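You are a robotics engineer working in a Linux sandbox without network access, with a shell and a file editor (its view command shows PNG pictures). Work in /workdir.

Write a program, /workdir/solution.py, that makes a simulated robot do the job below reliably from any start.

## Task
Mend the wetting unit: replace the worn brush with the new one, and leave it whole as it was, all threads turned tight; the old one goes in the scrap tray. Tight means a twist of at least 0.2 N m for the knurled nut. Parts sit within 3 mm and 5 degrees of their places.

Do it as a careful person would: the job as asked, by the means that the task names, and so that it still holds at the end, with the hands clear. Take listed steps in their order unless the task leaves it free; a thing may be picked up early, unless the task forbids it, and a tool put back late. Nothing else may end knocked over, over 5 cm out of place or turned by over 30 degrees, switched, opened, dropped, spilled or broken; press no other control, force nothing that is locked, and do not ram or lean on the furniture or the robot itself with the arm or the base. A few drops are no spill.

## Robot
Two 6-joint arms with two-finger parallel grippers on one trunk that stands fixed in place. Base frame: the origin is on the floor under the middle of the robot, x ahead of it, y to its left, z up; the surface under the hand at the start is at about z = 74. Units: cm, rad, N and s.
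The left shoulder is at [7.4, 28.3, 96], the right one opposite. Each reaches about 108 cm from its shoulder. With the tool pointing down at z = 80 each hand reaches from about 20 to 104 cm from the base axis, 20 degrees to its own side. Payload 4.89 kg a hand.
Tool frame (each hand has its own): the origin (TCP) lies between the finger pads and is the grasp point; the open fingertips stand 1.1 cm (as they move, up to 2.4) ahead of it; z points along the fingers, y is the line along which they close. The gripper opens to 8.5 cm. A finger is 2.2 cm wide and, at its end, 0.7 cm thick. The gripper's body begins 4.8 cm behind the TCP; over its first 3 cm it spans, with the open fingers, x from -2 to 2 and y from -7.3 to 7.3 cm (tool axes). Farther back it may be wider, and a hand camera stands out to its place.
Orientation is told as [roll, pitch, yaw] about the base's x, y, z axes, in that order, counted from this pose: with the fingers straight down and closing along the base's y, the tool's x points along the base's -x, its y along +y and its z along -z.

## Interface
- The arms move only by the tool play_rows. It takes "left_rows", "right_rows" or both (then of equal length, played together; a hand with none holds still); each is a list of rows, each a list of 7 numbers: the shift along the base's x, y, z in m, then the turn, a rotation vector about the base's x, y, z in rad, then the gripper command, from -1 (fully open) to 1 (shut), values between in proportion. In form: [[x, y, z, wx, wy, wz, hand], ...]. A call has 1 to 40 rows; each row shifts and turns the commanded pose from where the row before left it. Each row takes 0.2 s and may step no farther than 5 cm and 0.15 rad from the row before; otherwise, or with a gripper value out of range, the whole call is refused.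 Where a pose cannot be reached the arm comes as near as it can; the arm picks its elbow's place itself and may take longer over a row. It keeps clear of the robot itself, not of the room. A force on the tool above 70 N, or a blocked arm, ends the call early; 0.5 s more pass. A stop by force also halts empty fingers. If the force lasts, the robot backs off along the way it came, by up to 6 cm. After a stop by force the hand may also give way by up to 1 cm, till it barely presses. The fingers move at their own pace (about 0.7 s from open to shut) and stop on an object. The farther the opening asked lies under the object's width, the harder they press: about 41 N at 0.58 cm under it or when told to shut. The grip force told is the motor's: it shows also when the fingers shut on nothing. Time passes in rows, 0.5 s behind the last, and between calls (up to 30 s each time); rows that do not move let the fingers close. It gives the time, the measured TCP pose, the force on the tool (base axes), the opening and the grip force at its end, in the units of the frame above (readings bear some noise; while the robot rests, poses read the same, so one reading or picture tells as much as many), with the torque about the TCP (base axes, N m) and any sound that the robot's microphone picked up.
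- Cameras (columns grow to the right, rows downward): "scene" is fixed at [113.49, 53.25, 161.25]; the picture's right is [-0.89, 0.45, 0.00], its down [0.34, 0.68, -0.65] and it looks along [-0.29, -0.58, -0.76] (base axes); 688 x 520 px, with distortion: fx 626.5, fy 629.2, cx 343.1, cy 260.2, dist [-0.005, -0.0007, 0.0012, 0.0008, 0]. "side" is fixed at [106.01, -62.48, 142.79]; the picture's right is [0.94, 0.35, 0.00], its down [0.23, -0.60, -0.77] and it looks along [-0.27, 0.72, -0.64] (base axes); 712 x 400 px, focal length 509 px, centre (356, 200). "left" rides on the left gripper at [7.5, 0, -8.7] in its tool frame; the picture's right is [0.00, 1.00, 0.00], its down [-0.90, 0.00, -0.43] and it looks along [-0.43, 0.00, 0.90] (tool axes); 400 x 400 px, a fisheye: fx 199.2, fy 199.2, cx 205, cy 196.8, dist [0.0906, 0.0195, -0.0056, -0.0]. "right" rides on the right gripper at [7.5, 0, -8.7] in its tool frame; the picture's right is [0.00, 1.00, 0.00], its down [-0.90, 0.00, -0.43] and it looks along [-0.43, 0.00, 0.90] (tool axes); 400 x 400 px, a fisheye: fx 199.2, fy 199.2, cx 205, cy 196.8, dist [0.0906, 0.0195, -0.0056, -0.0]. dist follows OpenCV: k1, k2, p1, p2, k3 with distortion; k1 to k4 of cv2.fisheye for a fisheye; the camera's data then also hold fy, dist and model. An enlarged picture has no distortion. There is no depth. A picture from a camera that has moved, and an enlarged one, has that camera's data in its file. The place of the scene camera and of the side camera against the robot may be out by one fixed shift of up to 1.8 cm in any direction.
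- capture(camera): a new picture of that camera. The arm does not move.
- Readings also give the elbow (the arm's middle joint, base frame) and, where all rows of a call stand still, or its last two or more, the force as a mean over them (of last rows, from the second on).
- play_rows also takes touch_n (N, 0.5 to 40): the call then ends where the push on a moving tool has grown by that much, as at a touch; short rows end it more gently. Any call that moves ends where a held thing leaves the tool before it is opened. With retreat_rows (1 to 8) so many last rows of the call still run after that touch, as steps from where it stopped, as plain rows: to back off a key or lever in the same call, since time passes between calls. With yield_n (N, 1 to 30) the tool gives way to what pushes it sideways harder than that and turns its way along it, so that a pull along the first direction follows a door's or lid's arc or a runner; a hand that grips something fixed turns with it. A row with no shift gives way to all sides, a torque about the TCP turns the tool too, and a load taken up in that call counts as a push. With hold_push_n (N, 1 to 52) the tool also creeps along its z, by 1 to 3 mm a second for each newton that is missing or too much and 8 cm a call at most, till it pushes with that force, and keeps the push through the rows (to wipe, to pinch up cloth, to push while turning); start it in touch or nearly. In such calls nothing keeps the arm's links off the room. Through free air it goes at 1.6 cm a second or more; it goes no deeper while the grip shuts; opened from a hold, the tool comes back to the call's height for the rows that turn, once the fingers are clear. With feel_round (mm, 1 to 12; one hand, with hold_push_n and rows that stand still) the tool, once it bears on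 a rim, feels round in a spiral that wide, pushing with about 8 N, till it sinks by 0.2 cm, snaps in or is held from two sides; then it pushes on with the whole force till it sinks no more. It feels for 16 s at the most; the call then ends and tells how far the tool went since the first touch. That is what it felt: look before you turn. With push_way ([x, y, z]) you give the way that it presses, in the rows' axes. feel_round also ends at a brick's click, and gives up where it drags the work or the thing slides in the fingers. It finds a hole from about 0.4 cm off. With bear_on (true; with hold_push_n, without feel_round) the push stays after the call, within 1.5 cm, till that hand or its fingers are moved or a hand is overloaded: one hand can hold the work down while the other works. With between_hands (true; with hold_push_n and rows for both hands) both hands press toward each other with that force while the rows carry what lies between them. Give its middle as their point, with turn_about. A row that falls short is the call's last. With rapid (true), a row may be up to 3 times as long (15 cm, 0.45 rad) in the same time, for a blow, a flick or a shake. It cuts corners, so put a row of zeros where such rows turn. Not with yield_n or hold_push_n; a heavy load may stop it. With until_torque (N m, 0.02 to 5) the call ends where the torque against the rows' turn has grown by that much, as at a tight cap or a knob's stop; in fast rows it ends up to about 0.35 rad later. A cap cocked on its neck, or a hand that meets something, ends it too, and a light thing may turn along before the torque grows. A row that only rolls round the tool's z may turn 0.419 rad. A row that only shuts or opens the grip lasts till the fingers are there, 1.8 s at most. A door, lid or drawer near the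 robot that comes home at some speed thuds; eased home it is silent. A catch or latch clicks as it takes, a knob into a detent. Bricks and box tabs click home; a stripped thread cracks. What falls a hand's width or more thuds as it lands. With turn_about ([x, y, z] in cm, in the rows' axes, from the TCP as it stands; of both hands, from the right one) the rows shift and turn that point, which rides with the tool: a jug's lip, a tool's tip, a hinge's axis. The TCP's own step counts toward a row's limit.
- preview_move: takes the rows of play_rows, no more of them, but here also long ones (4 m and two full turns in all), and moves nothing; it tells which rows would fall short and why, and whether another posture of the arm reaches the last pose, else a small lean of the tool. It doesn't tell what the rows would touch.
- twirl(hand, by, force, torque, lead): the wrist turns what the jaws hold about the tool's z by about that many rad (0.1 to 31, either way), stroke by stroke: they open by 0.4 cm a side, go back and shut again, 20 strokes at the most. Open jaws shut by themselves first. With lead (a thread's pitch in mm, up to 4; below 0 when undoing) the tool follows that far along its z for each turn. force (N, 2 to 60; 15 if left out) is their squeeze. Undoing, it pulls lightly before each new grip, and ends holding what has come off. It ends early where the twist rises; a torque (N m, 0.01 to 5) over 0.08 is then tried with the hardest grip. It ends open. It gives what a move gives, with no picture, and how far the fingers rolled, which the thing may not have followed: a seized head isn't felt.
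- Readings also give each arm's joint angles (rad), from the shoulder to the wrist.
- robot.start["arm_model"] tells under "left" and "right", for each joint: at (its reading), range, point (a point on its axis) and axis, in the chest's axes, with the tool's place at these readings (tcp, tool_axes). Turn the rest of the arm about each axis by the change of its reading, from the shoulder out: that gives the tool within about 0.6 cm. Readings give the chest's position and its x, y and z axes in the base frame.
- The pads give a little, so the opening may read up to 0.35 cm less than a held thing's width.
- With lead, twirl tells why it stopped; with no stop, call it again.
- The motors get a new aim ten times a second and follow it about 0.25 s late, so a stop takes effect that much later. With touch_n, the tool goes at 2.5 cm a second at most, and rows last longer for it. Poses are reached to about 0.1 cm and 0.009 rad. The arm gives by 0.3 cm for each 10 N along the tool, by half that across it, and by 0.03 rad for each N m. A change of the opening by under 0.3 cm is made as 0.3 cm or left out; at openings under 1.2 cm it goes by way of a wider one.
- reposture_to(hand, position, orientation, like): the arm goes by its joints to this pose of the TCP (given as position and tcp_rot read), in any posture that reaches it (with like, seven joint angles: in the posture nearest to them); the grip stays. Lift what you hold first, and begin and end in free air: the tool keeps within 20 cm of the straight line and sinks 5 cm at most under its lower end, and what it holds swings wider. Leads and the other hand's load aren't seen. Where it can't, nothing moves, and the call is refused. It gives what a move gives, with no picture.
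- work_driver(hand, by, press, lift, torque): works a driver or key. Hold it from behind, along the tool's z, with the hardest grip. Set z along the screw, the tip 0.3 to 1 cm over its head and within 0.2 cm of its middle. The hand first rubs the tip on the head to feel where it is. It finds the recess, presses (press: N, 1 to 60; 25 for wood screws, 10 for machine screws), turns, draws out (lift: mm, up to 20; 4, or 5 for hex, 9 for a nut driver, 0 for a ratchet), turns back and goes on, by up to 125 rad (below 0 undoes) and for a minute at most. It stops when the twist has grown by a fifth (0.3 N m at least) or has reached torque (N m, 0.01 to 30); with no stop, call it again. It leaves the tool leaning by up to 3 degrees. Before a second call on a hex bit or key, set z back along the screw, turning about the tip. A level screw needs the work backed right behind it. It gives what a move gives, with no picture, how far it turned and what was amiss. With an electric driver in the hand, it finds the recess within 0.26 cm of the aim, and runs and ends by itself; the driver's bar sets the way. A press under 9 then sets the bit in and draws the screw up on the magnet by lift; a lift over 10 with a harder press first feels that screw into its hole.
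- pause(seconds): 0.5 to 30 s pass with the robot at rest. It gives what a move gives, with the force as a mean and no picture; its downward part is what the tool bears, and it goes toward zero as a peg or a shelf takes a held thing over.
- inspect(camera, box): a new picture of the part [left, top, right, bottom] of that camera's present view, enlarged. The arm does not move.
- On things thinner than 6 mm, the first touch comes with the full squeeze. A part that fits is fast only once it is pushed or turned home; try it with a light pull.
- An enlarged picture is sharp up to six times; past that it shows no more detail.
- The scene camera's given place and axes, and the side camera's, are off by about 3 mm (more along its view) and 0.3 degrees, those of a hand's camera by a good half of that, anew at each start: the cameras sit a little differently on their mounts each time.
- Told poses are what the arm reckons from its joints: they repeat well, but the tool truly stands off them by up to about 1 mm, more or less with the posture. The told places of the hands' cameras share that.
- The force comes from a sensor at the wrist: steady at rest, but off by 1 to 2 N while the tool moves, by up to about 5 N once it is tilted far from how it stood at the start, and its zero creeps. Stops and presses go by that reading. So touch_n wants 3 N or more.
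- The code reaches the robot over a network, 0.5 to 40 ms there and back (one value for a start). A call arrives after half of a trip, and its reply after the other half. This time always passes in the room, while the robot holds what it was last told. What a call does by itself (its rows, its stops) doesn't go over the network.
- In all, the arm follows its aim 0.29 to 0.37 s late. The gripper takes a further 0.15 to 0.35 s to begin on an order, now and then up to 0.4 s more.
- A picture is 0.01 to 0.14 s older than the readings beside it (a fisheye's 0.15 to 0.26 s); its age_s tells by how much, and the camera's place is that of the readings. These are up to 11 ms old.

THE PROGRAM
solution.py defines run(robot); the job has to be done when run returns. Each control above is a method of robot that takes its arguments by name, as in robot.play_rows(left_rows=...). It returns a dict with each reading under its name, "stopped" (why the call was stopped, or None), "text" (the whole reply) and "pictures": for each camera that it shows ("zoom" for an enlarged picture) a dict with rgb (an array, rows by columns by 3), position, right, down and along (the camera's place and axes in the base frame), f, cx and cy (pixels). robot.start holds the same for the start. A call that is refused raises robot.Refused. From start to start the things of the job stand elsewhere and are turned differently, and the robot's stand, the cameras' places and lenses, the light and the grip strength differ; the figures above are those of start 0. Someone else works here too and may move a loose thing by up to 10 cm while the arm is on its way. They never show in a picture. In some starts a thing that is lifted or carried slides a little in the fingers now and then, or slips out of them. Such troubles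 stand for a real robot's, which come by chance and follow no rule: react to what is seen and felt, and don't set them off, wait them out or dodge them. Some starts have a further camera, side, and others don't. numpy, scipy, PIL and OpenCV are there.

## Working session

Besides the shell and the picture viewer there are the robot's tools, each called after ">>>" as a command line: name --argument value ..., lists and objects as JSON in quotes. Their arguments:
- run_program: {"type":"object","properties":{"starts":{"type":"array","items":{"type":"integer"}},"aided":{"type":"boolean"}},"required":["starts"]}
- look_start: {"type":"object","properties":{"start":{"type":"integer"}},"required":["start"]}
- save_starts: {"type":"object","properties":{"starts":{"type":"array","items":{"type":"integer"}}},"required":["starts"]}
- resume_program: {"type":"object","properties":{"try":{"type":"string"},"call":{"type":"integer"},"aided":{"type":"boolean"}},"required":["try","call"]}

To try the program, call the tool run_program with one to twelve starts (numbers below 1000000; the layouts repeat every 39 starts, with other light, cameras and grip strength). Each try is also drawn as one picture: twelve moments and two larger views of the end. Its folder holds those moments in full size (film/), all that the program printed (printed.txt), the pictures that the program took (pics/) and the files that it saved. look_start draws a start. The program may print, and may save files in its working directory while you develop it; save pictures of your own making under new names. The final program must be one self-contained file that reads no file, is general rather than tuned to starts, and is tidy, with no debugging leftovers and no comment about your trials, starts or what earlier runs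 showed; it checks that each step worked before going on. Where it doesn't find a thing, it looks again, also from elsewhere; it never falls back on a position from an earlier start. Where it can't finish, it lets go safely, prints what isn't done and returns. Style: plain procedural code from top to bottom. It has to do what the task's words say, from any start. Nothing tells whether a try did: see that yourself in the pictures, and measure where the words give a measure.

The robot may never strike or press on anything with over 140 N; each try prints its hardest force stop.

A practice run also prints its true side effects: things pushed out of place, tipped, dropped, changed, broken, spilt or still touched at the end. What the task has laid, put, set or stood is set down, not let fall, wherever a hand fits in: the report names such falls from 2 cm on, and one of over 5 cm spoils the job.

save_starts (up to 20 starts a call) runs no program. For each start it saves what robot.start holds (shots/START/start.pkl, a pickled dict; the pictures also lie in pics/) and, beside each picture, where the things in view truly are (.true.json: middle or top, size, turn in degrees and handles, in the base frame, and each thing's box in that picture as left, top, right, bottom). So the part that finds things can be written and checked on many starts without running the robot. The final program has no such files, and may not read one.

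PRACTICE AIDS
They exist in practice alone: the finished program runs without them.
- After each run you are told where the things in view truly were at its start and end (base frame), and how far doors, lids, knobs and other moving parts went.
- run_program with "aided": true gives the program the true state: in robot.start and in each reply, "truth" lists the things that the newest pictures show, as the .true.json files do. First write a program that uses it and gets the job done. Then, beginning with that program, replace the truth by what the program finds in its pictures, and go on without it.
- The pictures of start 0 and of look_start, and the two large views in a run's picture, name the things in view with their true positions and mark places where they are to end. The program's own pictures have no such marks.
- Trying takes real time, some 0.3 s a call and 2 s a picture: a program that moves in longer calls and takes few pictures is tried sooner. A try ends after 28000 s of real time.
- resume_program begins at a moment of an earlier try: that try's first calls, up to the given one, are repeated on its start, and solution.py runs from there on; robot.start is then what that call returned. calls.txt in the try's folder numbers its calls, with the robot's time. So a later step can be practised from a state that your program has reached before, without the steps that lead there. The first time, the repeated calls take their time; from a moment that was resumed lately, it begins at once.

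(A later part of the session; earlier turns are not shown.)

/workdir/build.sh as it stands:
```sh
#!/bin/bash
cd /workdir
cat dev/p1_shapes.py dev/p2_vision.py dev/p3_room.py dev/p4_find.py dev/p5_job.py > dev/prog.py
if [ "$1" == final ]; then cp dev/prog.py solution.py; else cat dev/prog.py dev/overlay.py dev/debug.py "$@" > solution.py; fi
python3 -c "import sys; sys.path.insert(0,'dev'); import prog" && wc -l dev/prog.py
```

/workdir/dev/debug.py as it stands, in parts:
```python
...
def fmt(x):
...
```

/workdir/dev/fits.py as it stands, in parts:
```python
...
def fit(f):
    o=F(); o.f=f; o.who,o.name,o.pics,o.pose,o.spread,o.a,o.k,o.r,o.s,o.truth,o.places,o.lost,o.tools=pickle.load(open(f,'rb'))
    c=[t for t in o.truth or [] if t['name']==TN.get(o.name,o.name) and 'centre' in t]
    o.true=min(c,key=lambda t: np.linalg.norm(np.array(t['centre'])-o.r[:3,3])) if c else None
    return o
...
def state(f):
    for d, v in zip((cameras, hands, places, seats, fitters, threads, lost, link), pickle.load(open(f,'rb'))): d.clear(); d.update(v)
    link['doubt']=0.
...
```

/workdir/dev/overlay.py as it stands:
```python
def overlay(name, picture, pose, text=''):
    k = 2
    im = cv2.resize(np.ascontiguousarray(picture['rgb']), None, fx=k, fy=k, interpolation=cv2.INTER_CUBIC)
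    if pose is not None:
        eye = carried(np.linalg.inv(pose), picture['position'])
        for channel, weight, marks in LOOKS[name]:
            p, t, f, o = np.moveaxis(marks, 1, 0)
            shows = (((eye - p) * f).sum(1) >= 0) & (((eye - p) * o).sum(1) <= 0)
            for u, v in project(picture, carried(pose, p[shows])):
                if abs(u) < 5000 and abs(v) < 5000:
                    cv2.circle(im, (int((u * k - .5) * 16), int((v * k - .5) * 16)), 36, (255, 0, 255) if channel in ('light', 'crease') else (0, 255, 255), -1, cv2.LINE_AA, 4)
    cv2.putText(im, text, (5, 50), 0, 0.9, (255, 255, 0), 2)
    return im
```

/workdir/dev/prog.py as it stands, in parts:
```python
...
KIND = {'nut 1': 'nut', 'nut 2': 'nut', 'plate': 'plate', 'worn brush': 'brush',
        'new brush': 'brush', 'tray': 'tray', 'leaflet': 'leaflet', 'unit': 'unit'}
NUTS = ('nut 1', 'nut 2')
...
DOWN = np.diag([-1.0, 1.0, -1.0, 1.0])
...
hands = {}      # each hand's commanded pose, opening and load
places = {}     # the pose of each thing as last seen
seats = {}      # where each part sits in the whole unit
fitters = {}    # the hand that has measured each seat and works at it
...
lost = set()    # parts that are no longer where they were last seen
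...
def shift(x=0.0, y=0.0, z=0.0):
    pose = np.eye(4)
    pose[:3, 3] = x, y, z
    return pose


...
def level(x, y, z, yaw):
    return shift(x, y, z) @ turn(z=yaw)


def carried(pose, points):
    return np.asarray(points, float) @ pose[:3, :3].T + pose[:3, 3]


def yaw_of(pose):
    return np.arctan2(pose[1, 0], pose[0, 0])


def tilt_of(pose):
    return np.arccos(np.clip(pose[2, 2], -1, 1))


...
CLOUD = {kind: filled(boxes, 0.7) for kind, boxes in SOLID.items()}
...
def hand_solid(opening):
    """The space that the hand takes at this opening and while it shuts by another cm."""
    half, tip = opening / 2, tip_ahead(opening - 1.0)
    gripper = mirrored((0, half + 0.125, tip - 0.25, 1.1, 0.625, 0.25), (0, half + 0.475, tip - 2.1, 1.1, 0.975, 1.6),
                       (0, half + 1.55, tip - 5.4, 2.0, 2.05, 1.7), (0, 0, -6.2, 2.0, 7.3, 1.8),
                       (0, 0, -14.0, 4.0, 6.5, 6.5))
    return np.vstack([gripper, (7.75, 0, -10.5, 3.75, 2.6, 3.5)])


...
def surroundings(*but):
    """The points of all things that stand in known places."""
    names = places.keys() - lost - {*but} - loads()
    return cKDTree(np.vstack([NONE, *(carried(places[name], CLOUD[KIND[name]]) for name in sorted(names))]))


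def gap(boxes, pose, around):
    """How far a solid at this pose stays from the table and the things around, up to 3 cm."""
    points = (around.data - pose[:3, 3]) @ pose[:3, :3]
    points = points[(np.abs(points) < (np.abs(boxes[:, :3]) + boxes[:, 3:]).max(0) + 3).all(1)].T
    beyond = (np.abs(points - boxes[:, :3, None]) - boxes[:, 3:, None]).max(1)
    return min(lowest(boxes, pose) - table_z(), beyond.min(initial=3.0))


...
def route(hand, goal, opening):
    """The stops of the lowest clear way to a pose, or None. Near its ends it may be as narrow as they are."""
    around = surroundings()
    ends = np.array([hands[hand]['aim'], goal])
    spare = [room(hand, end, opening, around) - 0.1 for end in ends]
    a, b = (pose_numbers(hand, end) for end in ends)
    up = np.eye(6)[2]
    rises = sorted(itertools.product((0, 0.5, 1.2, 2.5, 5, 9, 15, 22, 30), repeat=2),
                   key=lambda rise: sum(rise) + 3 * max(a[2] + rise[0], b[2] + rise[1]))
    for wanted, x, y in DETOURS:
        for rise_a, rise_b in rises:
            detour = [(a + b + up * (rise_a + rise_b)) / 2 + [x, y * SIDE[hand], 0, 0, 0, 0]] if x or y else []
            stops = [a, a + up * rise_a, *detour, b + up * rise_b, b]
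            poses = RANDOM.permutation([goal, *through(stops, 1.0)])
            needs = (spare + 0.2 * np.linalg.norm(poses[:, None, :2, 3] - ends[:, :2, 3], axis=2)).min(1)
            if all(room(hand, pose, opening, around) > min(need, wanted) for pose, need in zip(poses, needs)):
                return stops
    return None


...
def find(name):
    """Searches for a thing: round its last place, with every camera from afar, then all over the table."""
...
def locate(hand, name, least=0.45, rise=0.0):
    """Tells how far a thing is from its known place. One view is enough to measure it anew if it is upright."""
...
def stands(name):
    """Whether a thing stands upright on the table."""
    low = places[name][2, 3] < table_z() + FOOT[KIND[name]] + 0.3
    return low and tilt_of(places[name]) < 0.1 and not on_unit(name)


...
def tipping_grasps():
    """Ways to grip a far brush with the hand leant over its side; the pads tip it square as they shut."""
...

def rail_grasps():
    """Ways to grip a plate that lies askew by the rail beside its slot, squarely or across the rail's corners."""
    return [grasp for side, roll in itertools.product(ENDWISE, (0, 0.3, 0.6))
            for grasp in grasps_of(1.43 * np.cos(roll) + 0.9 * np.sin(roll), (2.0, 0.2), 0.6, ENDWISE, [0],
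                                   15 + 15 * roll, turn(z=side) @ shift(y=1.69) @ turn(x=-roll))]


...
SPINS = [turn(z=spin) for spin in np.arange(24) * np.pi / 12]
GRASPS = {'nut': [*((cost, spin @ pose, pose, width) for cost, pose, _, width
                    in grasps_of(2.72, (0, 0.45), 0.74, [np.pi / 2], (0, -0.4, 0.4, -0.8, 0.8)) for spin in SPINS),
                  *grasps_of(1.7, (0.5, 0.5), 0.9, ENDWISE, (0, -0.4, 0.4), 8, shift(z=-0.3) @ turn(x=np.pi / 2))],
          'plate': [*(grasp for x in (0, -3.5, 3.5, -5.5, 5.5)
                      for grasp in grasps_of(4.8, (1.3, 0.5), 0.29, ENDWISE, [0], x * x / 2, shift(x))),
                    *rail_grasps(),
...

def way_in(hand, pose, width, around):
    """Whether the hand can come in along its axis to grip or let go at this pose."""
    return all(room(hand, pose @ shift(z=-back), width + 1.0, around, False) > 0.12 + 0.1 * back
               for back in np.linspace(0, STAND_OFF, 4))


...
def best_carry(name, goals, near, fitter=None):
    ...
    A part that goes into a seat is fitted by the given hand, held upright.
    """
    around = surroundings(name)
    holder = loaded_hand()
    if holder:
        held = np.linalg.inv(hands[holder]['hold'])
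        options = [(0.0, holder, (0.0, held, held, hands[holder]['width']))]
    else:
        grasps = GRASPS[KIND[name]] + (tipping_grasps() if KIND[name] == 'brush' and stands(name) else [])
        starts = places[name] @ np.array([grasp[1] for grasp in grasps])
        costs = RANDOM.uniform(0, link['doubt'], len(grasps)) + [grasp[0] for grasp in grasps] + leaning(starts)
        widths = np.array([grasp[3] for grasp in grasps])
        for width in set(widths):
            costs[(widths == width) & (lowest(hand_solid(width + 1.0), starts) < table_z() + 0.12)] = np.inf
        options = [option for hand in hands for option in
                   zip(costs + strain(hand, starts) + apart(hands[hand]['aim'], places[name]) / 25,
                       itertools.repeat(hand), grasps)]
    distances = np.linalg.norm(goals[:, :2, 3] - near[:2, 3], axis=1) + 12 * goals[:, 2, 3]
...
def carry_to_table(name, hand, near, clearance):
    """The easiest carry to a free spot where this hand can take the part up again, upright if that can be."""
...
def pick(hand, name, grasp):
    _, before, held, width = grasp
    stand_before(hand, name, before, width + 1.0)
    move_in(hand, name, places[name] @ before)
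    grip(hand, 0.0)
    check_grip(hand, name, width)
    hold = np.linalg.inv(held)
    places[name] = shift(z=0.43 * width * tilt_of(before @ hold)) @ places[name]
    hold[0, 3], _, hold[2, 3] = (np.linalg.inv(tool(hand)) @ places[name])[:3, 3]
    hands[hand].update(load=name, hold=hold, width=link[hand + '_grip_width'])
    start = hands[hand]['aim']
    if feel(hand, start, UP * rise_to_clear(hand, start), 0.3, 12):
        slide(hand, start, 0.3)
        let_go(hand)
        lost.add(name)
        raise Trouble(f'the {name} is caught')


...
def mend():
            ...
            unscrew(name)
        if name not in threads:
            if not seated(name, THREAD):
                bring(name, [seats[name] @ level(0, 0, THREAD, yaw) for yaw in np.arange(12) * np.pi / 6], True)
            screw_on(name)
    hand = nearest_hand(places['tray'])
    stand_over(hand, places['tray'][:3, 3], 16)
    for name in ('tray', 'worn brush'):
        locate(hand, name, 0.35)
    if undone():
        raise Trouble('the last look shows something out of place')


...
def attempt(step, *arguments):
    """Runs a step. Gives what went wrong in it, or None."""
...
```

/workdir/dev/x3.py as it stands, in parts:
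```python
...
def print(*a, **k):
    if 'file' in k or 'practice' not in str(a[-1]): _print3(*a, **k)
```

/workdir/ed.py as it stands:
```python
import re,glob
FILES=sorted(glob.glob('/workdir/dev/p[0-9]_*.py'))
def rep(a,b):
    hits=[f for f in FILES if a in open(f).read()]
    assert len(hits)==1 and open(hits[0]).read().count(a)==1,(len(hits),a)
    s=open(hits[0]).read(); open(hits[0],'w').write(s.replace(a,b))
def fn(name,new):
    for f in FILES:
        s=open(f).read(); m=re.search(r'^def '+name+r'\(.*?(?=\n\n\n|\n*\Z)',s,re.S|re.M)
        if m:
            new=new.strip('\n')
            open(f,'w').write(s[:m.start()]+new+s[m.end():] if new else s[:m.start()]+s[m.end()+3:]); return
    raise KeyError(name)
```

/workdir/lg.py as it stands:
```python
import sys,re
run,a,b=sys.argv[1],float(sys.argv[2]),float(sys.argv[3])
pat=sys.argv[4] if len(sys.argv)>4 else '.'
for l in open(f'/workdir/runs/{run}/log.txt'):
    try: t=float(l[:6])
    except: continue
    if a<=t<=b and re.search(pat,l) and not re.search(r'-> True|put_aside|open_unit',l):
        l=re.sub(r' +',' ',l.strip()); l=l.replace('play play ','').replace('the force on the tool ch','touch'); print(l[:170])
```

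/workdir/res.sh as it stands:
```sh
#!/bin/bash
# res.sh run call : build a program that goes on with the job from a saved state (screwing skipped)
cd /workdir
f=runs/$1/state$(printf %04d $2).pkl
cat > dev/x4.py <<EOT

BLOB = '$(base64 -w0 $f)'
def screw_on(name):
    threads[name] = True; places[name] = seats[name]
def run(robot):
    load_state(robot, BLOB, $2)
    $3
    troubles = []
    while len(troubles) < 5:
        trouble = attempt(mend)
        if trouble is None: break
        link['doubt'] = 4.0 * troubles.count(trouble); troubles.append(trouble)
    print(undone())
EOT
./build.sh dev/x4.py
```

```bash
cd /workdir && python3 sm.py runs/026_start129 | cut -c1-140; python3 lg.py 024_start118 409 445 | cut -c1-150;  python3 lg.py 024_start136 370 389 | cut -c1-150
```

```text
== runs/026_start129
527 fit#12 plate 0.63 <64.84 -10.47 76.37 y-90.2 t39.2> TRUE [64.9, -10.4, 76.5] y90.0 t39 lev 0.28 t0
527 pick @233 right plate (28.69 <0.00 2.73 1.52 y180.0 t145.6> 1.69)
578 2 tries put @251 right plate <69.02 -10.01 77.45 y90.1 t0.0> True
666 PRINT []
409.9 fit#54 level worn brush 0.40 <93.29 -12.54 75.46 y-90.4 t90.0> d [ 1.14 0.04 -1. ] TRUE [91.4, -12.6, 77.2] y90.0 t55
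409.9 fit#60 tumbled worn brush 0.63 <92.65 -12.54 76.14 y-90.8 t59.4> d [ 0.49 0.05 -0.32] TRUE [91.4, -12.6, 77.2] y90.0 t55
409.9 -> None cpu 6.8
409.9 bring @177 worn brush [1056] False
409.9 best_carry @177 worn brush [1056] <104.22 2.37 75.26 y-84.6 t0.0> None
409.9 best_carry @177 worn brush [4266] <98.43 -5.08 75.70 y2.3 t41.0>
409.9 best_carry @177 worn brush [772] <98.43 -5.08 75.70 y2.3 t41.0>
409.9 -> (right (24.14 <0.00 -1.02 1.38 y90.0 t130.0> <0.00 -1.02 1.38 y90.0 t130.0> 7.80) <69.01 12.50 75.46 y90.0 t90.0>)
409.9 pick @177 right worn brush (24.14 <0.00 -1.02 1.38 y90.0 t130.0> <0.00 -1.02 1.38 y90.0 t130.0> 7.80)
427.5 fit#61 locate worn brush 0.71 <92.71 -12.62 76.14 y88.8 t59.4> d [ 0.06 -0.09 0. ] TRUE [91.4, -12.6, 77.2] y90.0 t55
436.4 put @183 right worn brush <69.01 12.50 75.46 y90.0 t90.0> False
436.4 PRINT Trouble: the right hand finds no clear way
436.4 mend @183
436.4 bring @184 worn brush [1056] False
436.4 best_carry @184 worn brush [1056] <104.22 2.37 75.26 y-84.6 t0.0> None
436.4 best_carry @184 worn brush [4266] <98.39 -5.09 77.36 y2.4 t41.1>
436.4 -> (right (0.00 <0.00 -1.02 1.41 y90.0 t130.0> <0.00 -1.02 1.41 y90.0 t130.0> 7.80) <69.01 20.00 75.22 y-120.0 t15.0>)
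436.4 put @184 right worn brush <69.01 20.00 75.22 y-120.0 t15.0> False
372.7 fit#50 locate tray 0.59 <86.78 19.53 75.46 y-95.9 t0.0> d [-0.06 -0.7 0. ] TRUE [86.7, 19.8, 75.5] y84.0 t0
372.7 PRINT Trouble: the tray is not where it seemed to be
372.7 mend @156
372.7 bring @157 worn brush [1056] False
372.7 best_carry @157 worn brush [1056] <86.78 19.53 75.26 y-95.9 t0.0> None
372.7 -> (left (0.00 <0.32 -0.00 1.87 y-0.0 t170.0> <0.32 -0.00 1.87 y-0.0 t170.0> 3.00) <86.78 19.53 75.26 y84.1 t0.0>)
372.7 put @157 left worn brush <86.78 19.53 75.26 y84.1 t0.0> False
374.4 fit#51 locate tray 0.61 <86.78 19.56 75.46 y-95.7 t0.0> d [0.01 0.03 0. ] TRUE [86.7, 19.8, 75.5] y84.0 t0
378.3 left <86.80 19.87 77.96 y-96.1 t9.8> F [-0.1, -0.4, 1.8] M [0.1, -0.01, 0.03] w 3.0 touch
379.9 fit#52 look_in_hand worn brush 0.27 <86.81 19.98 78.79 y84.0 t0.2> d [ 0.04 0.39 -0.07] TRUE [86.8, 20.2, 79.6] y84.0 t1
379.9 alt 0.48[ 0.07 0.67 -0.49]t0.2 0.52[ 0.07 0.66 -0.58]t1.6 0.52[ 0.07 0.66 -0.57]t1.6
379.9 PRINT Trouble: the worn brush does not go all the way down
379.9 mend @163
379.9 bring @164 worn brush [1056] False
379.9 best_carry @164 worn brush [1056] <86.78 19.56 75.26 y-95.7 t0.0> None
379.9 -> (left (0.00 <-0.36 0.00 2.36 y-0.0 t170.0> <-0.36 0.00 2.36 y-0.0 t170.0> 3.00) <86.78 19.56 75.26 y84.3 t0.0>)
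379.9 put @164 left worn brush <86.78 19.56 75.26 y84.3 t0.0> False
381.7 fit#56 locate tray 0.66 <86.75 19.59 75.46 y-95.9 t0.0> d [-0.03 0.03 0. ] TRUE [86.7, 19.8, 75.5] y84.0 t0
386.6 left <86.75 19.18 77.99 y-95.6 t9.8> F [0.2, -1.0, 1.5] M [0.18, 0.03, 0.03] w 3.0 touch
```

```bash
cd /workdir && ./build.sh dev/x3.py
```

```text
1504 dev/prog.py
```

>>> run_program --starts '[156,157,159,162,165,166,167,168,170,171,173,175]' --aided true

```text
start 156: the program ran to its end; ended at 717 s after 311 calls; force stops 0; side effects: none; picture: runs/027_start156/film.png
truly, at the start (base frame, cm): new brush middle [93.3, -18.3, 76.3], turned 49.0 degrees; clamp plate middle [79.0, 0.0, 77.5], turned 90.0 degrees; knurled nut middle [79.0, -5.8, 78.9], turned 90.0 degrees; knurled nut middle [79.0, 5.8, 78.9], turned 90.0 degrees; worn brush middle [79.0, 0.0, 77.5], turned 90.0 degrees; scrap tray top [93.2, 18.6, 74.4], turned 69.0 degrees; leaflet middle [49.7, -7.6, 87.3], turned 89.0 degrees; scrap tray middle [93.2, 18.6, 75.5], turned 69.0 degrees
truly, at the end (base frame, cm): new brush middle [79.0, 0.0, 77.5], turned 90.0 degrees; clamp plate middle [79.0, 0.1, 77.5], turned 90.0 degrees; knurled nut middle [79.0, -5.8, 79.5], turned -90.0 degrees; knurled nut middle [79.0, 5.8, 79.5], turned -95.0 degrees; worn brush middle [93.5, 18.6, 76.7], turned 83.0 degrees; scrap tray top [93.2, 18.6, 74.4], turned 69.0 degrees
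717 The wetting unit is mended.

start 157: the program ran to its end; ended at 582 s after 228 calls; force stops 0; side effects: brush worn was dropped, not set down; picture: runs/027_start157/film.png
truly, at the start (base frame, cm): new brush middle [92.0, -34.1, 76.3], turned -102.0 degrees; clamp plate middle [89.0, -15.0, 77.5], turned 90.0 degrees; knurled nut middle [89.0, -20.8, 78.9], turned 90.0 degrees; knurled nut middle [89.0, -9.2, 78.9], turned 90.0 degrees; worn brush middle [89.0, -15.0, 77.5], turned 90.0 degrees; scrap tray top [104.0, 2.1, 74.4], turned 95.0 degrees; leaflet middle [66.6, -20.4, 87.3], turned 101.0 degrees
truly, at the end (base frame, cm): new brush middle [82.1, -31.1, 76.3], turned -90.0 degrees; clamp plate middle [94.0, -35.0, 74.5], turned 0.0 degrees; knurled nut middle [81.4, -2.5, 74.8], turned -89.0 degrees; knurled nut middle [89.0, -42.5, 74.8], turned -90.0 degrees; worn brush middle [113.9, -19.7, 75.5], turned 120.0 degrees; scrap tray top [104.0, 2.1, 74.4], turned 95.0 degrees; leaflet middle [66.6, -20.4, 87.3], turned 101.0 degrees
339 Trouble: the plate slipped from the fingers
455 Trouble: no hand can carry the worn brush from where it lies
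482 Trouble: no hand can carry the worn brush from where it lies
509 Trouble: no hand can carry the worn brush from where it lies
536 Trouble: no hand can carry the worn brush from where it lies
564 Trouble: no hand can carry the worn brush from where it lies
582 Not done: the worn brush in the tray, the new brush in its seat, the plate in its place, nut 1 tight, nut 2 tight

start 159: the program ran to its end; ended at 589 s after 267 calls; force stops 0; side effects: none; picture: runs/027_start159/film.png
truly, at the start (base frame, cm): new brush middle [57.5, 0.8, 76.3], turned -134.0 degrees; clamp plate middle [69.0, -5.0, 77.5], turned 90.0 degrees; knurled nut middle [69.0, -10.8, 78.9], turned 90.0 degrees; knurled nut middle [69.0, 0.8, 78.9], turned 90.0 degrees; worn brush middle [69.0, -5.0, 77.5], turned 90.0 degrees; scrap tray top [79.8, 18.9, 74.4], turned 85.0 degrees; scrap tray middle [79.8, 18.9, 75.5], turned 85.0 degrees; leaflet middle [33.5, -9.2, 87.3], turned 88.0 degrees
truly, at the end (base frame, cm): new brush middle [69.0, -5.0, 77.5], turned -90.0 degrees; clamp plate middle [69.0, -4.9, 77.5], turned 90.0 degrees; knurled nut middle [69.0, -10.8, 79.5], turned -103.0 degrees; knurled nut middle [69.0, 0.8, 79.5], turned -92.0 degrees; worn brush middle [80.7, 19.9, 75.7], turned 115.0 degrees; scrap tray top [79.8, 18.9, 74.4], turned 85.0 degrees
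413 Trouble: the new brush slipped from the fingers
452 Trouble: the new brush slipped from the fingers
590 The wetting unit is mended.

start 162: the program ran to its end; ended at 640 s after 187 calls; force stops 0; side effects: none; picture: runs/027_start162/film.png
truly, at the start (base frame, cm): new brush middle [74.1, -26.7, 76.3], turned 100.0 degrees; clamp plate middle [79.0, -10.0, 77.5], turned 90.0 degrees; knurled nut middle [79.0, -15.8, 78.9], turned 90.0 degrees; knurled nut middle [79.0, -4.2, 78.9], turned 90.0 degrees; worn brush middle [79.0, -10.0, 77.5], turned 90.0 degrees; scrap tray top [77.7, 8.0, 74.4], turned 90.0 degrees; leaflet middle [56.0, 0.2, 87.3], turned 96.0 degrees; scrap tray middle [77.7, 8.0, 75.5], turned 90.0 degrees
truly, at the end (base frame, cm): new brush middle [66.0, -32.2, 76.3], turned 101.0 degrees; clamp plate middle [91.5, -17.4, 74.5], turned 90.0 degrees; knurled nut middle [81.4, -24.7, 74.8], turned -90.0 degrees; knurled nut middle [81.8, -9.7, 75.9], turned 104.0 degrees; worn brush middle [79.1, -10.0, 77.5], turned 90.0 degrees; scrap tray top [77.7, 8.0, 74.4], turned 90.0 degrees
353 Trouble: no hand can carry the nut 2 from where it lies
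391 Trouble: no hand can carry the nut 2 from where it lies
451 Trouble: no hand can carry the nut 2 from where it lies
517 Trouble: no hand can carry the nut 2 from where it lies
584 Trouble: no hand can carry the nut 2 from where it lies
640 Not done: the worn brush in the tray, the new brush in its seat, the plate in its place, nut 1 tight, nut 2 tight

start 165: the program ran to its end; ended at 1024 s after 431 calls; force stops 0; side effects: none; picture: runs/027_start165/film.png
truly, at the start (base frame, cm): new brush middle [73.0, -29.0, 76.3], turned -26.0 degrees; clamp plate middle [69.0, -15.0, 77.5], turned 90.0 degrees; knurled nut middle [69.0, -20.8, 78.9], turned 90.0 degrees; knurled nut middle [69.0, -9.2, 78.9], turned 90.0 degrees; worn brush middle [69.0, -15.0, 77.5], turned 90.0 degrees; scrap tray top [82.0, 7.0, 74.4], turned 103.0 degrees; leaflet middle [46.1, -9.8, 87.3], turned 89.0 degrees; scrap tray middle [82.0, 7.0, 75.5], turned 103.0 degrees
truly, at the end (base frame, cm): new brush middle [69.1, -15.0, 77.5], turned 90.0 degrees; clamp plate middle [69.0, -14.9, 77.5], turned 90.0 degrees; knurled nut middle [69.0, -20.8, 79.5], turned 1.0 degrees; knurled nut middle [69.0, -9.2, 79.5], turned -89.0 degrees; worn brush middle [84.1, 7.5, 75.7], turned 102.0 degrees; scrap tray top [82.0, 7.0, 74.4], turned 103.0 degrees; leaflet middle [46.1, -9.8, 87.3], turned 89.0 degrees
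788 Trouble: the nut 1 is not where it should be
1024 The wetting unit is mended.

start 166: the program ran to its end; ended at 828 s after 338 calls; force stops 0; side effects: none; picture: runs/027_start166/film.png
truly, at the start (base frame, cm): new brush middle [84.7, -17.9, 76.3], turned -166.0 degrees; clamp plate middle [74.0, -5.0, 77.5], turned 90.0 degrees; knurled nut middle [74.0, -10.8, 78.9], turned 90.0 degrees; knurled nut middle [74.0, 0.8, 78.9], turned 90.0 degrees; worn brush middle [74.0, -5.0, 77.5], turned 90.0 degrees; scrap tray top [89.3, 13.7, 74.4], turned 89.0 degrees; leaflet middle [49.6, -10.7, 87.3], turned 90.0 degrees; scrap tray middle [89.3, 13.7, 75.5], turned 89.0 degrees
truly, at the end (base frame, cm): new brush middle [74.0, -5.1, 77.5], turned -90.0 degrees; clamp plate middle [74.1, -5.0, 77.5], turned 90.0 degrees; knurled nut middle [74.0, -10.8, 79.5], turned -47.0 degrees; knurled nut middle [74.0, 0.8, 79.5], turned -82.0 degrees; worn brush middle [87.3, 13.9, 75.7], turned 89.0 degrees; scrap tray top [89.3, 13.7, 74.4], turned 89.0 degrees; leaflet middle [49.6, -10.7, 87.3], turned 90.0 degrees
137 Trouble: the nut 1 slipped from the fingers
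828 The wetting unit is mended.

start 167: the program ran to its end; ended at 504 s after 216 calls; force stops 0; side effects: none; picture: runs/027_start167/film.png
truly, at the start (base frame, cm): new brush middle [82.5, -24.7, 76.3], turned 174.0 degrees; clamp plate middle [74.0, 0.0, 77.5], turned 90.0 degrees; knurled nut middle [74.0, -5.8, 78.9], turned 90.0 degrees; knurled nut middle [74.0, 5.8, 78.9], turned 90.0 degrees; worn brush middle [74.0, 0.0, 77.5], turned 90.0 degrees; scrap tray top [87.0, 20.2, 74.4], turned 64.0 degrees; leaflet middle [46.1, -54.9, 81.6], turned -80.0 degrees
truly, at the end (base frame, cm): new brush middle [74.0, 0.0, 77.5], turned 90.0 degrees; clamp plate middle [74.0, 0.0, 77.5], turned 90.0 degrees; knurled nut middle [74.0, -5.8, 79.5], turned -81.0 degrees; knurled nut middle [74.0, 5.8, 79.5], turned -78.0 degrees; worn brush middle [87.3, 20.3, 76.7], turned 93.0 degrees; scrap tray top [87.0, 20.2, 74.4], turned 64.0 degrees; leaflet middle [46.1, -54.9, 81.6], turned -80.0 degrees
504 The wetting unit is mended.

start 168: the program ran to its end; ended at 759 s after 326 calls; force stops 0; side effects: none; picture: runs/027_start168/film.png
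truly, at the start (base frame, cm): new brush middle [79.3, -3.1, 76.3], turned 102.0 degrees; clamp plate middle [69.0, -10.0, 77.5], turned 90.0 degrees; knurled nut middle [69.0, -15.8, 78.9], turned 90.0 degrees; knurled nut middle [69.0, -4.2, 78.9], turned 90.0 degrees; worn brush middle [69.0, -10.0, 77.5], turned 90.0 degrees; scrap tray top [62.8, 15.7, 74.4], turned 57.0 degrees; scrap tray middle [62.8, 15.7, 75.5], turned 57.0 degrees; leaflet middle [37.8, 0.3, 87.3], turned 82.0 degrees
truly, at the end (base frame, cm): new brush middle [69.0, -10.0, 77.5], turned 90.0 degrees; clamp plate middle [69.0, -10.0, 77.5], turned 90.0 degrees; knurled nut middle [69.0, -15.8, 79.5], turned -87.0 degrees; knurled nut middle [69.0, -4.2, 79.5], turned -73.0 degrees; worn brush middle [64.5, 14.6, 75.7], turned 57.0 degrees; scrap tray top [62.8, 15.7, 74.4], turned 57.0 degrees
254 Trouble: the nut 2 slipped from the fingers
372 Trouble: the tray is not where it seemed to be
759 The wetting unit is mended.

start 170: the program ran to its end; ended at 685 s after 295 calls; force stops 0; side effects: none; picture: runs/027_start170/film.png
truly, at the start (base frame, cm): new brush middle [96.0, 1.9, 76.3], turned -111.0 degrees; clamp plate middle [79.0, 0.0, 77.5], turned 90.0 degrees; knurled nut middle [79.0, -5.8, 78.9], turned 90.0 degrees; knurled nut middle [79.0, 5.8, 78.9], turned 90.0 degrees; worn brush middle [79.0, 0.0, 77.5], turned 90.0 degrees; scrap tray top [93.4, 16.8, 74.4], turned 107.0 degrees; leaflet middle [48.7, -5.3, 87.3], turned 73.0 degrees
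truly, at the end (base frame, cm): new brush middle [79.0, -0.1, 77.5], turned -90.0 degrees; clamp plate middle [79.0, 0.0, 77.5], turned 90.0 degrees; knurled nut middle [79.0, -5.8, 79.5], turned -86.0 degrees; knurled nut middle [79.0, 5.8, 79.5], turned -92.0 degrees; worn brush middle [92.2, 17.8, 76.7], turned 123.0 degrees; scrap tray top [93.5, 16.9, 74.4], turned 108.0 degrees
482 Trouble: the plate does not show between the fingers
495 Trouble: the plate is not where it should be
539 Trouble: the plate slipped from the fingers
685 The wetting unit is mended.

start 171: the program ran to its end; ended at 927 s after 392 calls; force stops 0; side effects: none; picture: runs/027_start171/film.png
truly, at the start (base frame, cm): new brush middle [74.6, -23.9, 76.3], turned 131.0 degrees; clamp plate middle [69.0, -10.0, 77.5], turned 90.0 degrees; knurled nut middle [69.0, -15.8, 78.9], turned 90.0 degrees; knurled nut middle [69.0, -4.2, 78.9], turned 90.0 degrees; worn brush middle [69.0, -10.0, 77.5], turned 90.0 degrees; scrap tray top [65.7, 14.1, 74.4], turned 114.0 degrees; scrap tray middle [65.7, 14.1, 75.5], turned 114.0 degrees; leaflet middle [40.8, 0.7, 87.3], turned 82.0 degrees
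truly, at the end (base frame, cm): new brush middle [69.0, -10.0, 77.5], turned 90.0 degrees; clamp plate middle [69.0, -9.9, 77.5], turned 90.0 degrees; knurled nut middle [69.0, -15.8, 79.5], turned 75.0 degrees; knurled nut middle [69.0, -4.2, 79.5], turned -75.0 degrees; worn brush middle [66.3, 12.8, 75.9], turned -36.0 degrees; scrap tray top [65.7, 14.1, 74.4], turned 114.0 degrees
838 Trouble: the worn brush is not where it should be
859 Trouble: the worn brush is not where it should be
880 Trouble: the worn brush is not where it should be
901 Trouble: the worn brush is not where it should be
923 Trouble: the worn brush is not where it should be
927 Not done: the worn brush in the tray

start 173: the program ran to its end; ended at 571 s after 260 calls; force stops 0; side effects: none; picture: runs/027_start173/film.png
truly, at the start (base frame, cm): new brush middle [88.9, -11.9, 76.3], turned -23.0 degrees; clamp plate middle [74.0, -5.0, 77.5], turned 90.0 degrees; knurled nut middle [74.0, -10.8, 78.9], turned 90.0 degrees; knurled nut middle [74.0, 0.8, 78.9], turned 90.0 degrees; worn brush middle [74.0, -5.0, 77.5], turned 90.0 degrees; scrap tray top [81.3, 22.6, 74.4], turned 80.0 degrees; scrap tray middle [81.3, 22.6, 75.5], turned 80.0 degrees; leaflet middle [44.3, -2.5, 87.3], turned 73.0 degrees
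truly, at the end (base frame, cm): new brush middle [74.0, -5.0, 77.5], turned -90.0 degrees; clamp plate middle [74.1, -4.9, 77.5], turned 90.0 degrees; knurled nut middle [74.0, -10.8, 79.5], turned -91.0 degrees; knurled nut middle [74.0, 0.8, 79.5], turned -91.0 degrees; worn brush middle [81.4, 22.4, 76.7], turned 95.0 degrees; scrap tray top [81.3, 22.6, 74.4], turned 80.0 degrees
342 Trouble: the tray is not where it seemed to be
571 The wetting unit is mended.

start 175: the program ran to its end; ended at 797 s after 333 calls; force stops 0; side effects: none; picture: runs/027_start175/film.png
truly, at the start (base frame, cm): new brush middle [95.0, -7.5, 76.3], turned -169.0 degrees; clamp plate middle [84.0, -5.0, 77.5], turned 90.0 degrees; knurled nut middle [84.0, -10.8, 78.9], turned 90.0 degrees; knurled nut middle [84.0, 0.8, 78.9], turned 90.0 degrees; worn brush middle [84.0, -5.0, 77.5], turned 90.0 degrees; scrap tray top [86.7, 19.8, 74.4], turned 84.0 degrees; leaflet middle [62.6, -17.7, 87.3], turned 81.0 degrees; scrap tray middle [86.7, 19.8, 75.5], turned 84.0 degrees
truly, at the end (base frame, cm): new brush middle [84.1, -5.0, 77.5], turned -90.0 degrees; clamp plate middle [84.1, -5.0, 77.5], turned 90.0 degrees; knurled nut middle [84.0, -10.8, 79.5], turned 19.0 degrees; knurled nut middle [84.0, 0.8, 79.5], turned 45.0 degrees; worn brush middle [86.8, 20.5, 76.7], turned 84.0 degrees; scrap tray top [86.8, 20.2, 74.4], turned 85.0 degrees; leaflet middle [62.6, -17.7, 87.3], turned 81.0 degrees
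798 The wetting unit is mended.
```

```bash
cd /workdir && cat runs/027_start*/log.txt | grep -c DROP; python3 sm.py runs/027_start157 | sed -n '/DROP worn/,+4p' | cut -c1-130; python3 sm.py runs/027_start162 | grep -v PRINT | sed -n '/DROP nut 2/,+9p' | cut -c1-130; python3 sm.py runs/027_start171 | grep "worn" | head -5| cut -c1-130; python3 lg.py 027_start171 835 862 locate | cut -c1-130; python3 lg.py 027_start170 465 500 'pick|put|fit|alt|PRINT|play'| cut -c1-130; python3 sm.py runs/027_start* | grep -E "play|tries|drag" | cut -c1-100 | grep -v drag
```

```text
43
411 DROP worn brush <90.42 -13.56 83.68 y92.8 t2.9>
434 fit#68 worn brush 0.12 <85.97 -9.64 79.43 y121.9 t102.8> TRUE [113.9, -19.7, 75.5] y120.0 t91 lev 0.03 t105
454 fit#78 worn brush 0.51 <115.22 -19.08 75.55 y-59.7 t87.0> TRUE [113.9, -19.7, 75.5] y120.0 t91 lev 0.51 t90
454 drag @190 worn brush
454 PRINT Trouble: no hand can carry the worn brush from where it lies
265 DROP nut 2 <81.51 -12.78 86.16 y58.0 t0.2>
281 fit#53 new brush 0.72 <65.95 -32.32 74.92 y100.5 t0.6> TRUE [66.0, -32.2, 76.3] y101.0 t0 lev 0.72 t0
301 fit#71 nut 2 0.65 <82.20 -9.73 75.80 y-75.3 t90.7> TRUE [81.9, -9.7, 75.9] y105.0 t91 lev 0.56 t90
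301 pick @131 right plate (8.22 <0.00 0.00 2.00 y180.0 t180.0> 4.80)
353 drag @144 nut 2
390 fit#91 nut 2 0.74 <82.17 -9.74 75.79 y103.4 t89.6> TRUE [81.8, -9.7, 75.9] y104.0 t90 lev 0.64 t90
390 drag @155 nut 2
450 fit#109 nut 2 0.75 <82.18 -9.71 75.78 y-75.3 t89.7> TRUE [81.8, -9.7, 75.9] y104.0 t90 lev 0.64 t90
450 drag @165 nut 2
516 fit#127 nut 2 0.74 <82.18 -9.73 75.78 y101.4 t89.6> TRUE [81.8, -9.7, 75.9] y104.0 t90 lev 0.63 t90
327 DROP worn brush <68.59 -5.89 83.18 y89.0 t0.3>
344 fit#60 worn brush 0.60 <67.88 -9.31 76.91 y-59.2 t90.8> TRUE [66.6, -10.1, 77.1] y-59.0 t93 lev 0.42 t90
344 pick @153 right worn brush (22.61 <0.31 -1.73 1.45 y10.0 t90.0> 4.70)
398 fit#72 worn brush 0.51 <66.87 13.62 76.18 y144.1 t65.4> TRUE [66.3, 12.8, 75.9] y-36.0 t90 lev 0.44 t105
837 PRINT Trouble: the worn brush is not where it should be
837.8 fit#203 locate tray 0.97 <65.66 14.17 75.42 y-65.6 t0.0> d [-0.14 0.01 0. ] TRUE [65.7, 14.1, 75.5] y114.0 t0
837.8 fit#204 locate worn brush 0.31 <66.81 13.65 76.18 y145.1 t65.4> d [-0.06 0.03 0. ] TRUE [66.3, 12.8, 75.9] y-36.0 t90
858.8 fit#215 locate tray 0.96 <65.70 14.11 75.42 y-65.6 t0.0> d [ 0.04 -0.06 0. ] TRUE [65.7, 14.1, 75.5] y114.0 t0
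858.8 fit#216 locate worn brush 0.31 <66.83 13.63 76.17 y145.2 t65.3> d [-0.03 -0.01 0. ] TRUE [66.3, 12.8, 75.9] y-36.0 t90
466.7 fit#71 locate new brush 0.78 <78.97 -0.02 76.00 y-90.4 t0.0> d [-0.01 -0.01 0. ] TRUE [79.0, -0.1, 77.5] y-90.0 t0
466.7 pick @204 left plate (4.81 <0.00 0.00 1.85 y-0.0 t180.0> <0.00 0.00 1.85 y-0.0 t180.0> 4.80)
469.6 fit#72 locate plate 0.92 <68.99 -12.44 74.40 y119.7 t0.0> d [0.01 0.02 0. ] TRUE [69.0, -12.5, 74.5] y120.0 t0
477.3 put @210 left plate <78.98 -0.01 77.40 y90.1 t0.0> True
481.7 fit#73 look_in_hand plate 0.18 <78.95 0.08 81.36 y90.4 t0.6> d [-0. 0.11 0. ] TRUE [79.0, 5.8, 81.5] y89.0 t1
481.7 alt 0.26[-0.01 0.62 -0.14]t0.6 0.27[-0.01 0.75 -0.2 ]t4.0 0.26[-0.02 1.57 -0.78]t20.3
481.7 PRINT Trouble: the plate does not show between the fingers
481.7 put @212 left plate <68.98 -12.51 74.40 y120.0 t0.0> False
492.1 left <68.97 -12.51 76.34 y-60.3 t0.5> F [1.4, -0.2, 0.3] M [0.03, 0.18, -0.04] w 4.83 touch
495.0 fit#77 locate plate 0.30 <68.39 -11.41 74.40 y118.7 t0.0> d [-0.59 1.1 0. ] TRUE [66.2, -7.4, 74.5] y119.0 t0
495.0 PRINT Trouble: the plate is not where it should be
```

```bash
cd /workdir && cat > /tmp/e6.py <<'EOF'
import sys; sys.path.insert(0,'/workdir')
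from ed import *
rep("(0, 0.5, 1.2, 2.5, 5, 9, 15, 22, 30), repeat=2", "(0, 0.5, 1.2, 2, 3, 4.2, 6, 9, 15, 22, 30), repeat=2")
rep('''def rail_grasps():''', '''def plumb_grasps(name):
    """Ways to grip a nut from straight above, however it lies; the pads turn it square as they shut."""
    middle = np.linalg.inv(places[name]) @ level(*places[name][:3, 3], yaw_of(places['unit']))
    poses = [(offset, middle @ spin @ shift(offset, 0, 1.75) @ DOWN)
             for offset in (0, -0.3, 0.3, -0.6, 0.6) for spin in SPINS]
    return [(35 + 5 * abs(offset), pose, pose, 2.8) for offset, pose in poses]


def rail_grasps():''')
rep('''        grasps = GRASPS[KIND[name]] + (tipping_grasps() if KIND[name] == 'brush' and stands(name) else [])
''', '''        grasps = all_grasps(name)
''')
rep('''def way_in(''', '''def all_grasps(name):
    if name in NUTS and tilt_of(places[name]) > 0.1:
        return GRASPS['nut'] + plumb_grasps(name)
    if KIND[name] == 'brush' and stands(name):
        return GRASPS['brush'] + tipping_grasps()
    return GRASPS[KIND[name]]


def way_in(''')
rep('''    places[name] = shift(z=0.43 * width * tilt_of(before @ hold)) @ places[name]
''', '''    if stands(name):
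        places[name] = shift(z=0.43 * width * tilt_of(before @ hold)) @ places[name]
''')
rep('''        locate(hand, name, 0.35)
''', '''        if attempt(locate, hand, name, 0.35):
            find(name)
''')
EOF
python3 /tmp/e6.py; ./build.sh; ls runs/027_start162/state01[45]*; cat > /tmp/t1.py <<'EOF'
import sys,time; sys.path.insert(0,'/workdir/dev')
from fits import *
state('/workdir/runs/027_start162/state0155.pkl'); lost.clear(); n='nut 2'; print(fmt(places[n])); t=time.time()
c=carry_to_table(n,fitters[n],places[n],3.0); print(time.time()-t); print(c[0],c[1][0],c[1][3],fmt(places[n]@c[1][1]),fmt(c[2]),fmt(c[2]@c[1][2]))
EOF
python3 /tmp/t1.py
```

```text
1522 dev/prog.py
runs/027_start162/state0143.pkl
runs/027_start162/state0145.pkl
runs/027_start162/state0153.pkl
runs/027_start162/state0154.pkl
runs/027_start162/state0155.pkl
<82.17 -9.74 75.79 y103.8 t89.6>
10.50931715965271
right 36.5 2.8 <82.47 -9.73 77.54 y-179.9 t180.0> <74.05 -25.03 75.28 y150.0 t90.0> <74.26 -24.80 77.03 y-133.7 t179.6>
```

```bash
cd /workdir && ./res.sh 027_start162 155
```

```text
1522 dev/prog.py
```

>>> resume_program --try "027_start162" --call 155 --aided true

```text
start 162: the program ran to its end; ended at 773 s after 150 calls; force stops 0; side effects: brush nut is still touched; picture: runs/028_start162/film.png
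truly, at the start (base frame, cm): new brush middle [74.1, -26.7, 76.3], turned 100.0 degrees; clamp plate middle [79.0, -10.0, 77.5], turned 90.0 degrees; knurled nut middle [79.0, -15.8, 78.9], turned 90.0 degrees; knurled nut middle [79.0, -4.2, 78.9], turned 90.0 degrees; worn brush middle [79.0, -10.0, 77.5], turned 90.0 degrees; scrap tray top [77.7, 8.0, 74.4], turned 90.0 degrees; leaflet middle [56.0, 0.2, 87.3], turned 96.0 degrees; scrap tray middle [77.7, 8.0, 75.5], turned 90.0 degrees
truly, at the end (base frame, cm): new brush middle [79.1, -10.0, 77.5], turned 90.0 degrees; clamp plate middle [79.0, -9.9, 77.5], turned 90.0 degrees; knurled nut middle [79.0, -15.8, 79.5], turned -91.0 degrees; knurled nut middle [74.0, -25.2, 75.3], turned 150.0 degrees; worn brush middle [77.7, 8.1, 76.7], turned 89.0 degrees; scrap tray top [77.7, 8.0, 74.4], turned 90.0 degrees; leaflet middle [56.0, 0.2, 87.3], turned 96.0 degrees; scrap tray middle [77.7, 8.0, 75.5], turned 90.0 degrees
639 Trouble: the fingers met something on their way to the nut 2
672 Trouble: the fingers met something on their way to the nut 2
706 Trouble: the fingers met something on their way to the nut 2
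739 Trouble: the fingers met something on their way to the nut 2
773 Trouble: the fingers met something on their way to the nut 2
773 ['nut 2 tight']
```

```bash
cd /workdir && python3 sm.py runs/028_start162 | cut -c1-140; grep -h -A1 "TROUBLE in play the .* slipped" runs/02[0347]_start*/log.txt | grep " play .* F " | sed 's/  */ /g' | awk '{print $3,$7}' | tr '\n' ';'
```

```text
== runs/028_start162
430 fit#18 nut 2 0.75 <82.18 -9.74 75.79 y104.3 t90.0> TRUE [81.8, -9.7, 75.9] y104.0 t90 lev 0.64 t90
430 pick @164 right nut 2 (36.50 <-0.07 1.75 0.29 y0.1 t90.0> 2.80)
489 fit#37 nut 2 0.70 <74.19 -24.93 75.37 y152.5 t85.0> TRUE [74.0, -25.2, 75.3] y150.0 t90 lev 0.68 t90
538 fit#58 new brush 0.79 <65.96 -32.31 74.90 y-78.9 t0.4> TRUE [66.0, -32.2, 76.3] y101.0 t0 lev 0.79 t0
625 pick @249 right nut 2 (7.44 <0.00 1.50 1.26 y90.0 t130.0> 2.72)
638 PRINT Trouble: the fingers met something on their way to the nut 2
656 fit#95 nut 2 0.70 <74.15 -24.97 75.31 y157.1 t90.5> TRUE [74.0, -25.2, 75.3] y150.0 t90 lev 0.69 t90
656 pick @262 right nut 2 (7.44 <0.00 1.50 1.26 y90.0 t130.0> 2.72)
671 PRINT Trouble: the fingers met something on their way to the nut 2
689 fit#114 nut 2 0.70 <74.19 -24.92 75.37 y144.9 t85.4> TRUE [74.0, -25.2, 75.3] y150.0 t90 lev 0.68 t90
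689 pick @275 right nut 2 (7.44 <0.00 1.50 1.26 y90.0 t130.0> 2.72)
705 PRINT Trouble: the fingers met something on their way to the nut 2
723 fit#133 nut 2 0.69 <74.16 -24.97 75.32 y151.4 t90.2> TRUE [74.0, -25.2, 75.3] y150.0 t90 lev 0.68 t90
723 pick @288 right nut 2 (7.44 <0.00 1.50 1.26 y90.0 t130.0> 2.72)
739 PRINT Trouble: the fingers met something on their way to the nut 2
756 fit#152 nut 2 0.70 <74.17 -24.96 75.32 y155.2 t90.4> TRUE [74.0, -25.2, 75.3] y150.0 t90 lev 0.68 t90
756 pick @301 right nut 2 (11.64 <0.00 1.61 1.35 y90.0 t130.0> 2.72)
772 PRINT Trouble: the fingers met something on their way to the nut 2
772 PRINT ['nut 2 tight']
travel 82.08;feel 78.39;travel 82.46;travel 83.26;travel 83.22;feel 78.06;travel 83.17;play 80.93;play 81.63;play 83.30;play 83.79;play 81.31;play 83.02;play 83.33;play 80.74;play 79.26;
```

```bash
cd /workdir && python3 lg.py 028_start162 625 775 'play|locate' | cut -c1-150; ls runs/028_start162/film | tail -4; ls runs/028_start162/state02[45]*
```

```text
625.3 fit#76 locate nut 1 0.82 <79.05 -15.81 79.75 y150.1 t0.0> d [-0.02 -0.01 0. ] TRUE [79.0, -15.8, 79.5] y-90.0 t0
634.5 fit#77 locate nut 2 0.56 <74.08 -25.01 75.28 y149.9 t90.0> d [-0.08 -0.04 0. ] TRUE [74.0, -25.2, 75.3] y150.0 t90
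638.7 play feel right <75.05 -23.53 77.30 y59.6 t39.4> F [0.8, 0.7, 1.2] M [0.02, 0.01, -0.01] w 3.73 touch
667.7 fit#96 locate nut 2 0.56 <74.10 -25.01 75.28 y149.7 t90.0> d [-0.05 -0.05 0. ] TRUE [74.0, -25.2, 75.3] y150.0 t90
671.9 play feel right <74.99 -23.60 77.33 y59.7 t39.7> F [0.2, -0.9, 2.9] M [0.27, -0.08, -0.03] w 3.76 touch
701.3 fit#115 locate nut 2 0.55 <74.10 -25.02 75.28 y149.8 t90.0> d [-0.08 -0.04 0. ] TRUE [74.0, -25.2, 75.3] y150.0 t90
705.5 play feel right <75.09 -23.55 77.30 y60.4 t39.5> F [-0.3, -0.4, 3.3] M [0.24, -0.17, 0.01] w 3.67 touch
735.1 fit#134 locate nut 2 0.56 <74.11 -24.99 75.28 y149.9 t90.0> d [-0.05 -0.02 0. ] TRUE [74.0, -25.2, 75.3] y150.0 t90
739.2 play feel right <75.10 -23.47 77.35 y60.2 t39.8> F [1.1, 0.5, 2.2] M [0.13, 0.0, -0.07] w 3.73 touch
768.5 fit#153 locate nut 2 0.56 <74.13 -25.02 75.28 y150.0 t90.0> d [-0.04 -0.06 0. ] TRUE [74.0, -25.2, 75.3] y150.0 t90
772.6 play feel right <75.06 -23.44 77.34 y60.2 t39.7> F [0.4, 0.6, 1.3] M [0.05, -0.05, 0.0] w 3.73 touch
08_438s.png
09_520s.png
10_719s.png
11_773s.png
runs/028_start162/state0242.pkl
runs/028_start162/state0249.pkl
runs/028_start162/state0254.pkl
```

```bash
cd /workdir && cat > /tmp/t1.py <<'EOF'
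import sys,time; sys.path.insert(0,'/workdir/dev')
from fits import *
o=fit('/workdir/runs/028_start162/fit077.pkl'); state('/workdir/runs/028_start162/state0254.pkl'); lost.clear()
p=hands['right']['aim']; print(fmt(p), fmt(places['nut 1']))
for dz in (0,.62):
    places['nut 1']=shift(z=dz)@seats['nut 1']; a=surroundings('nut 2')
    for q in (p, p@shift(z=.68)): print(dz,[float(round(gap(b[None],q,a),2)) for b in hand_solid(3.72)])
P=carried(np.linalg.inv(p),carried(places['nut 1'],CLOUD['nut'])); print(P[P[:,0].argmin()].round(1),P[P[:,2].argmax()].round(1))
EOF
python3 /tmp/t1.py
```

```text
<77.64 -18.97 83.35 y-120.0 t140.0> <79.08 -15.79 79.13 y90.1 t0.0>
0 [2.41, 2.88, 2.88, 3.0, 3.0, 2.88, 2.88, 2.41, 3.0]
0 [2.06, 2.88, 2.88, 3.0, 3.0, 2.81, 2.88, 2.06, 3.0]
0.62 [1.99, 2.48, 2.48, 3.0, 3.0, 2.48, 2.48, 2.02, 3.0]
0.62 [1.6, 2.48, 2.48, 3.0, 3.0, 2.48, 2.48, 1.6, 3.0]
[-6.4  0.6  0.1] [-5.1  0.5  1.9]
```

```bash
cd /workdir && python3 -c "
from PIL import Image
im=Image.open('runs/028_start162/film/11_773s.png'); print(im.size); im.crop((130,120,370,300)).resize((720,540),Image.LANCZOS).save('/tmp/m.png')"
```

```text
(640, 400)
```

View /tmp/m.png

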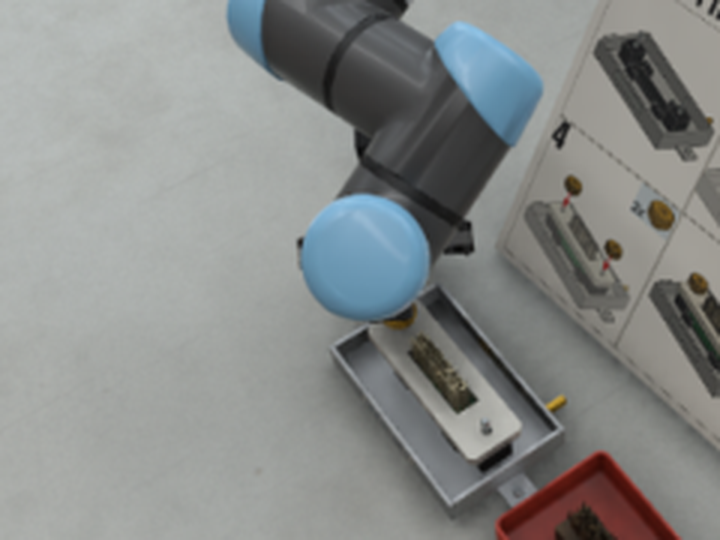

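```bash
cd /workdir && sed -i "s/^p=hands\['right'\]\['aim'\];/p=hands['right']['aim'].copy(); p[:3,3]=75.05,-23.53,77.30;/; s/P\[:,0\].argmin/P[:,0].argmax/; s/P\[:,2\].argmax/P[:,2].argmin/" /tmp/t1.py && python3 /tmp/t1.py
```

```text
<75.05 -23.53 77.30 y-120.0 t140.0> <79.08 -15.79 79.13 y90.1 t0.0>
0 [2.11, 1.16, 0.78, 0.57, 2.11, 0.78, 1.17, 1.52, 3.0]
0 [2.47, 0.64, 0.26, 0.25, 1.82, 0.26, 0.64, 1.52, 3.0]
0.62 [2.07, 1.16, 0.78, 0.15, 1.72, 0.78, 1.17, 1.52, 3.0]
0.62 [2.42, 0.64, 0.26, -0.22, 1.72, 0.26, 0.64, 1.52, 3.0]
[-3.7  0.1 -7. ] [-5.8  0.7 -8.8]
```

```bash
cd /workdir && cat > /tmp/e7.py <<'EOF'
import sys; sys.path.insert(0,'/workdir')
from ed import *
rep("(0, 0, -14.0, 4.0, 6.5, 6.5))", "(0, 0, -13.8, 4.3, 6.5, 6.8))")
EOF
python3 /tmp/e7.py; ./res.sh 028_start162 249
```

```text
1522 dev/prog.py
```

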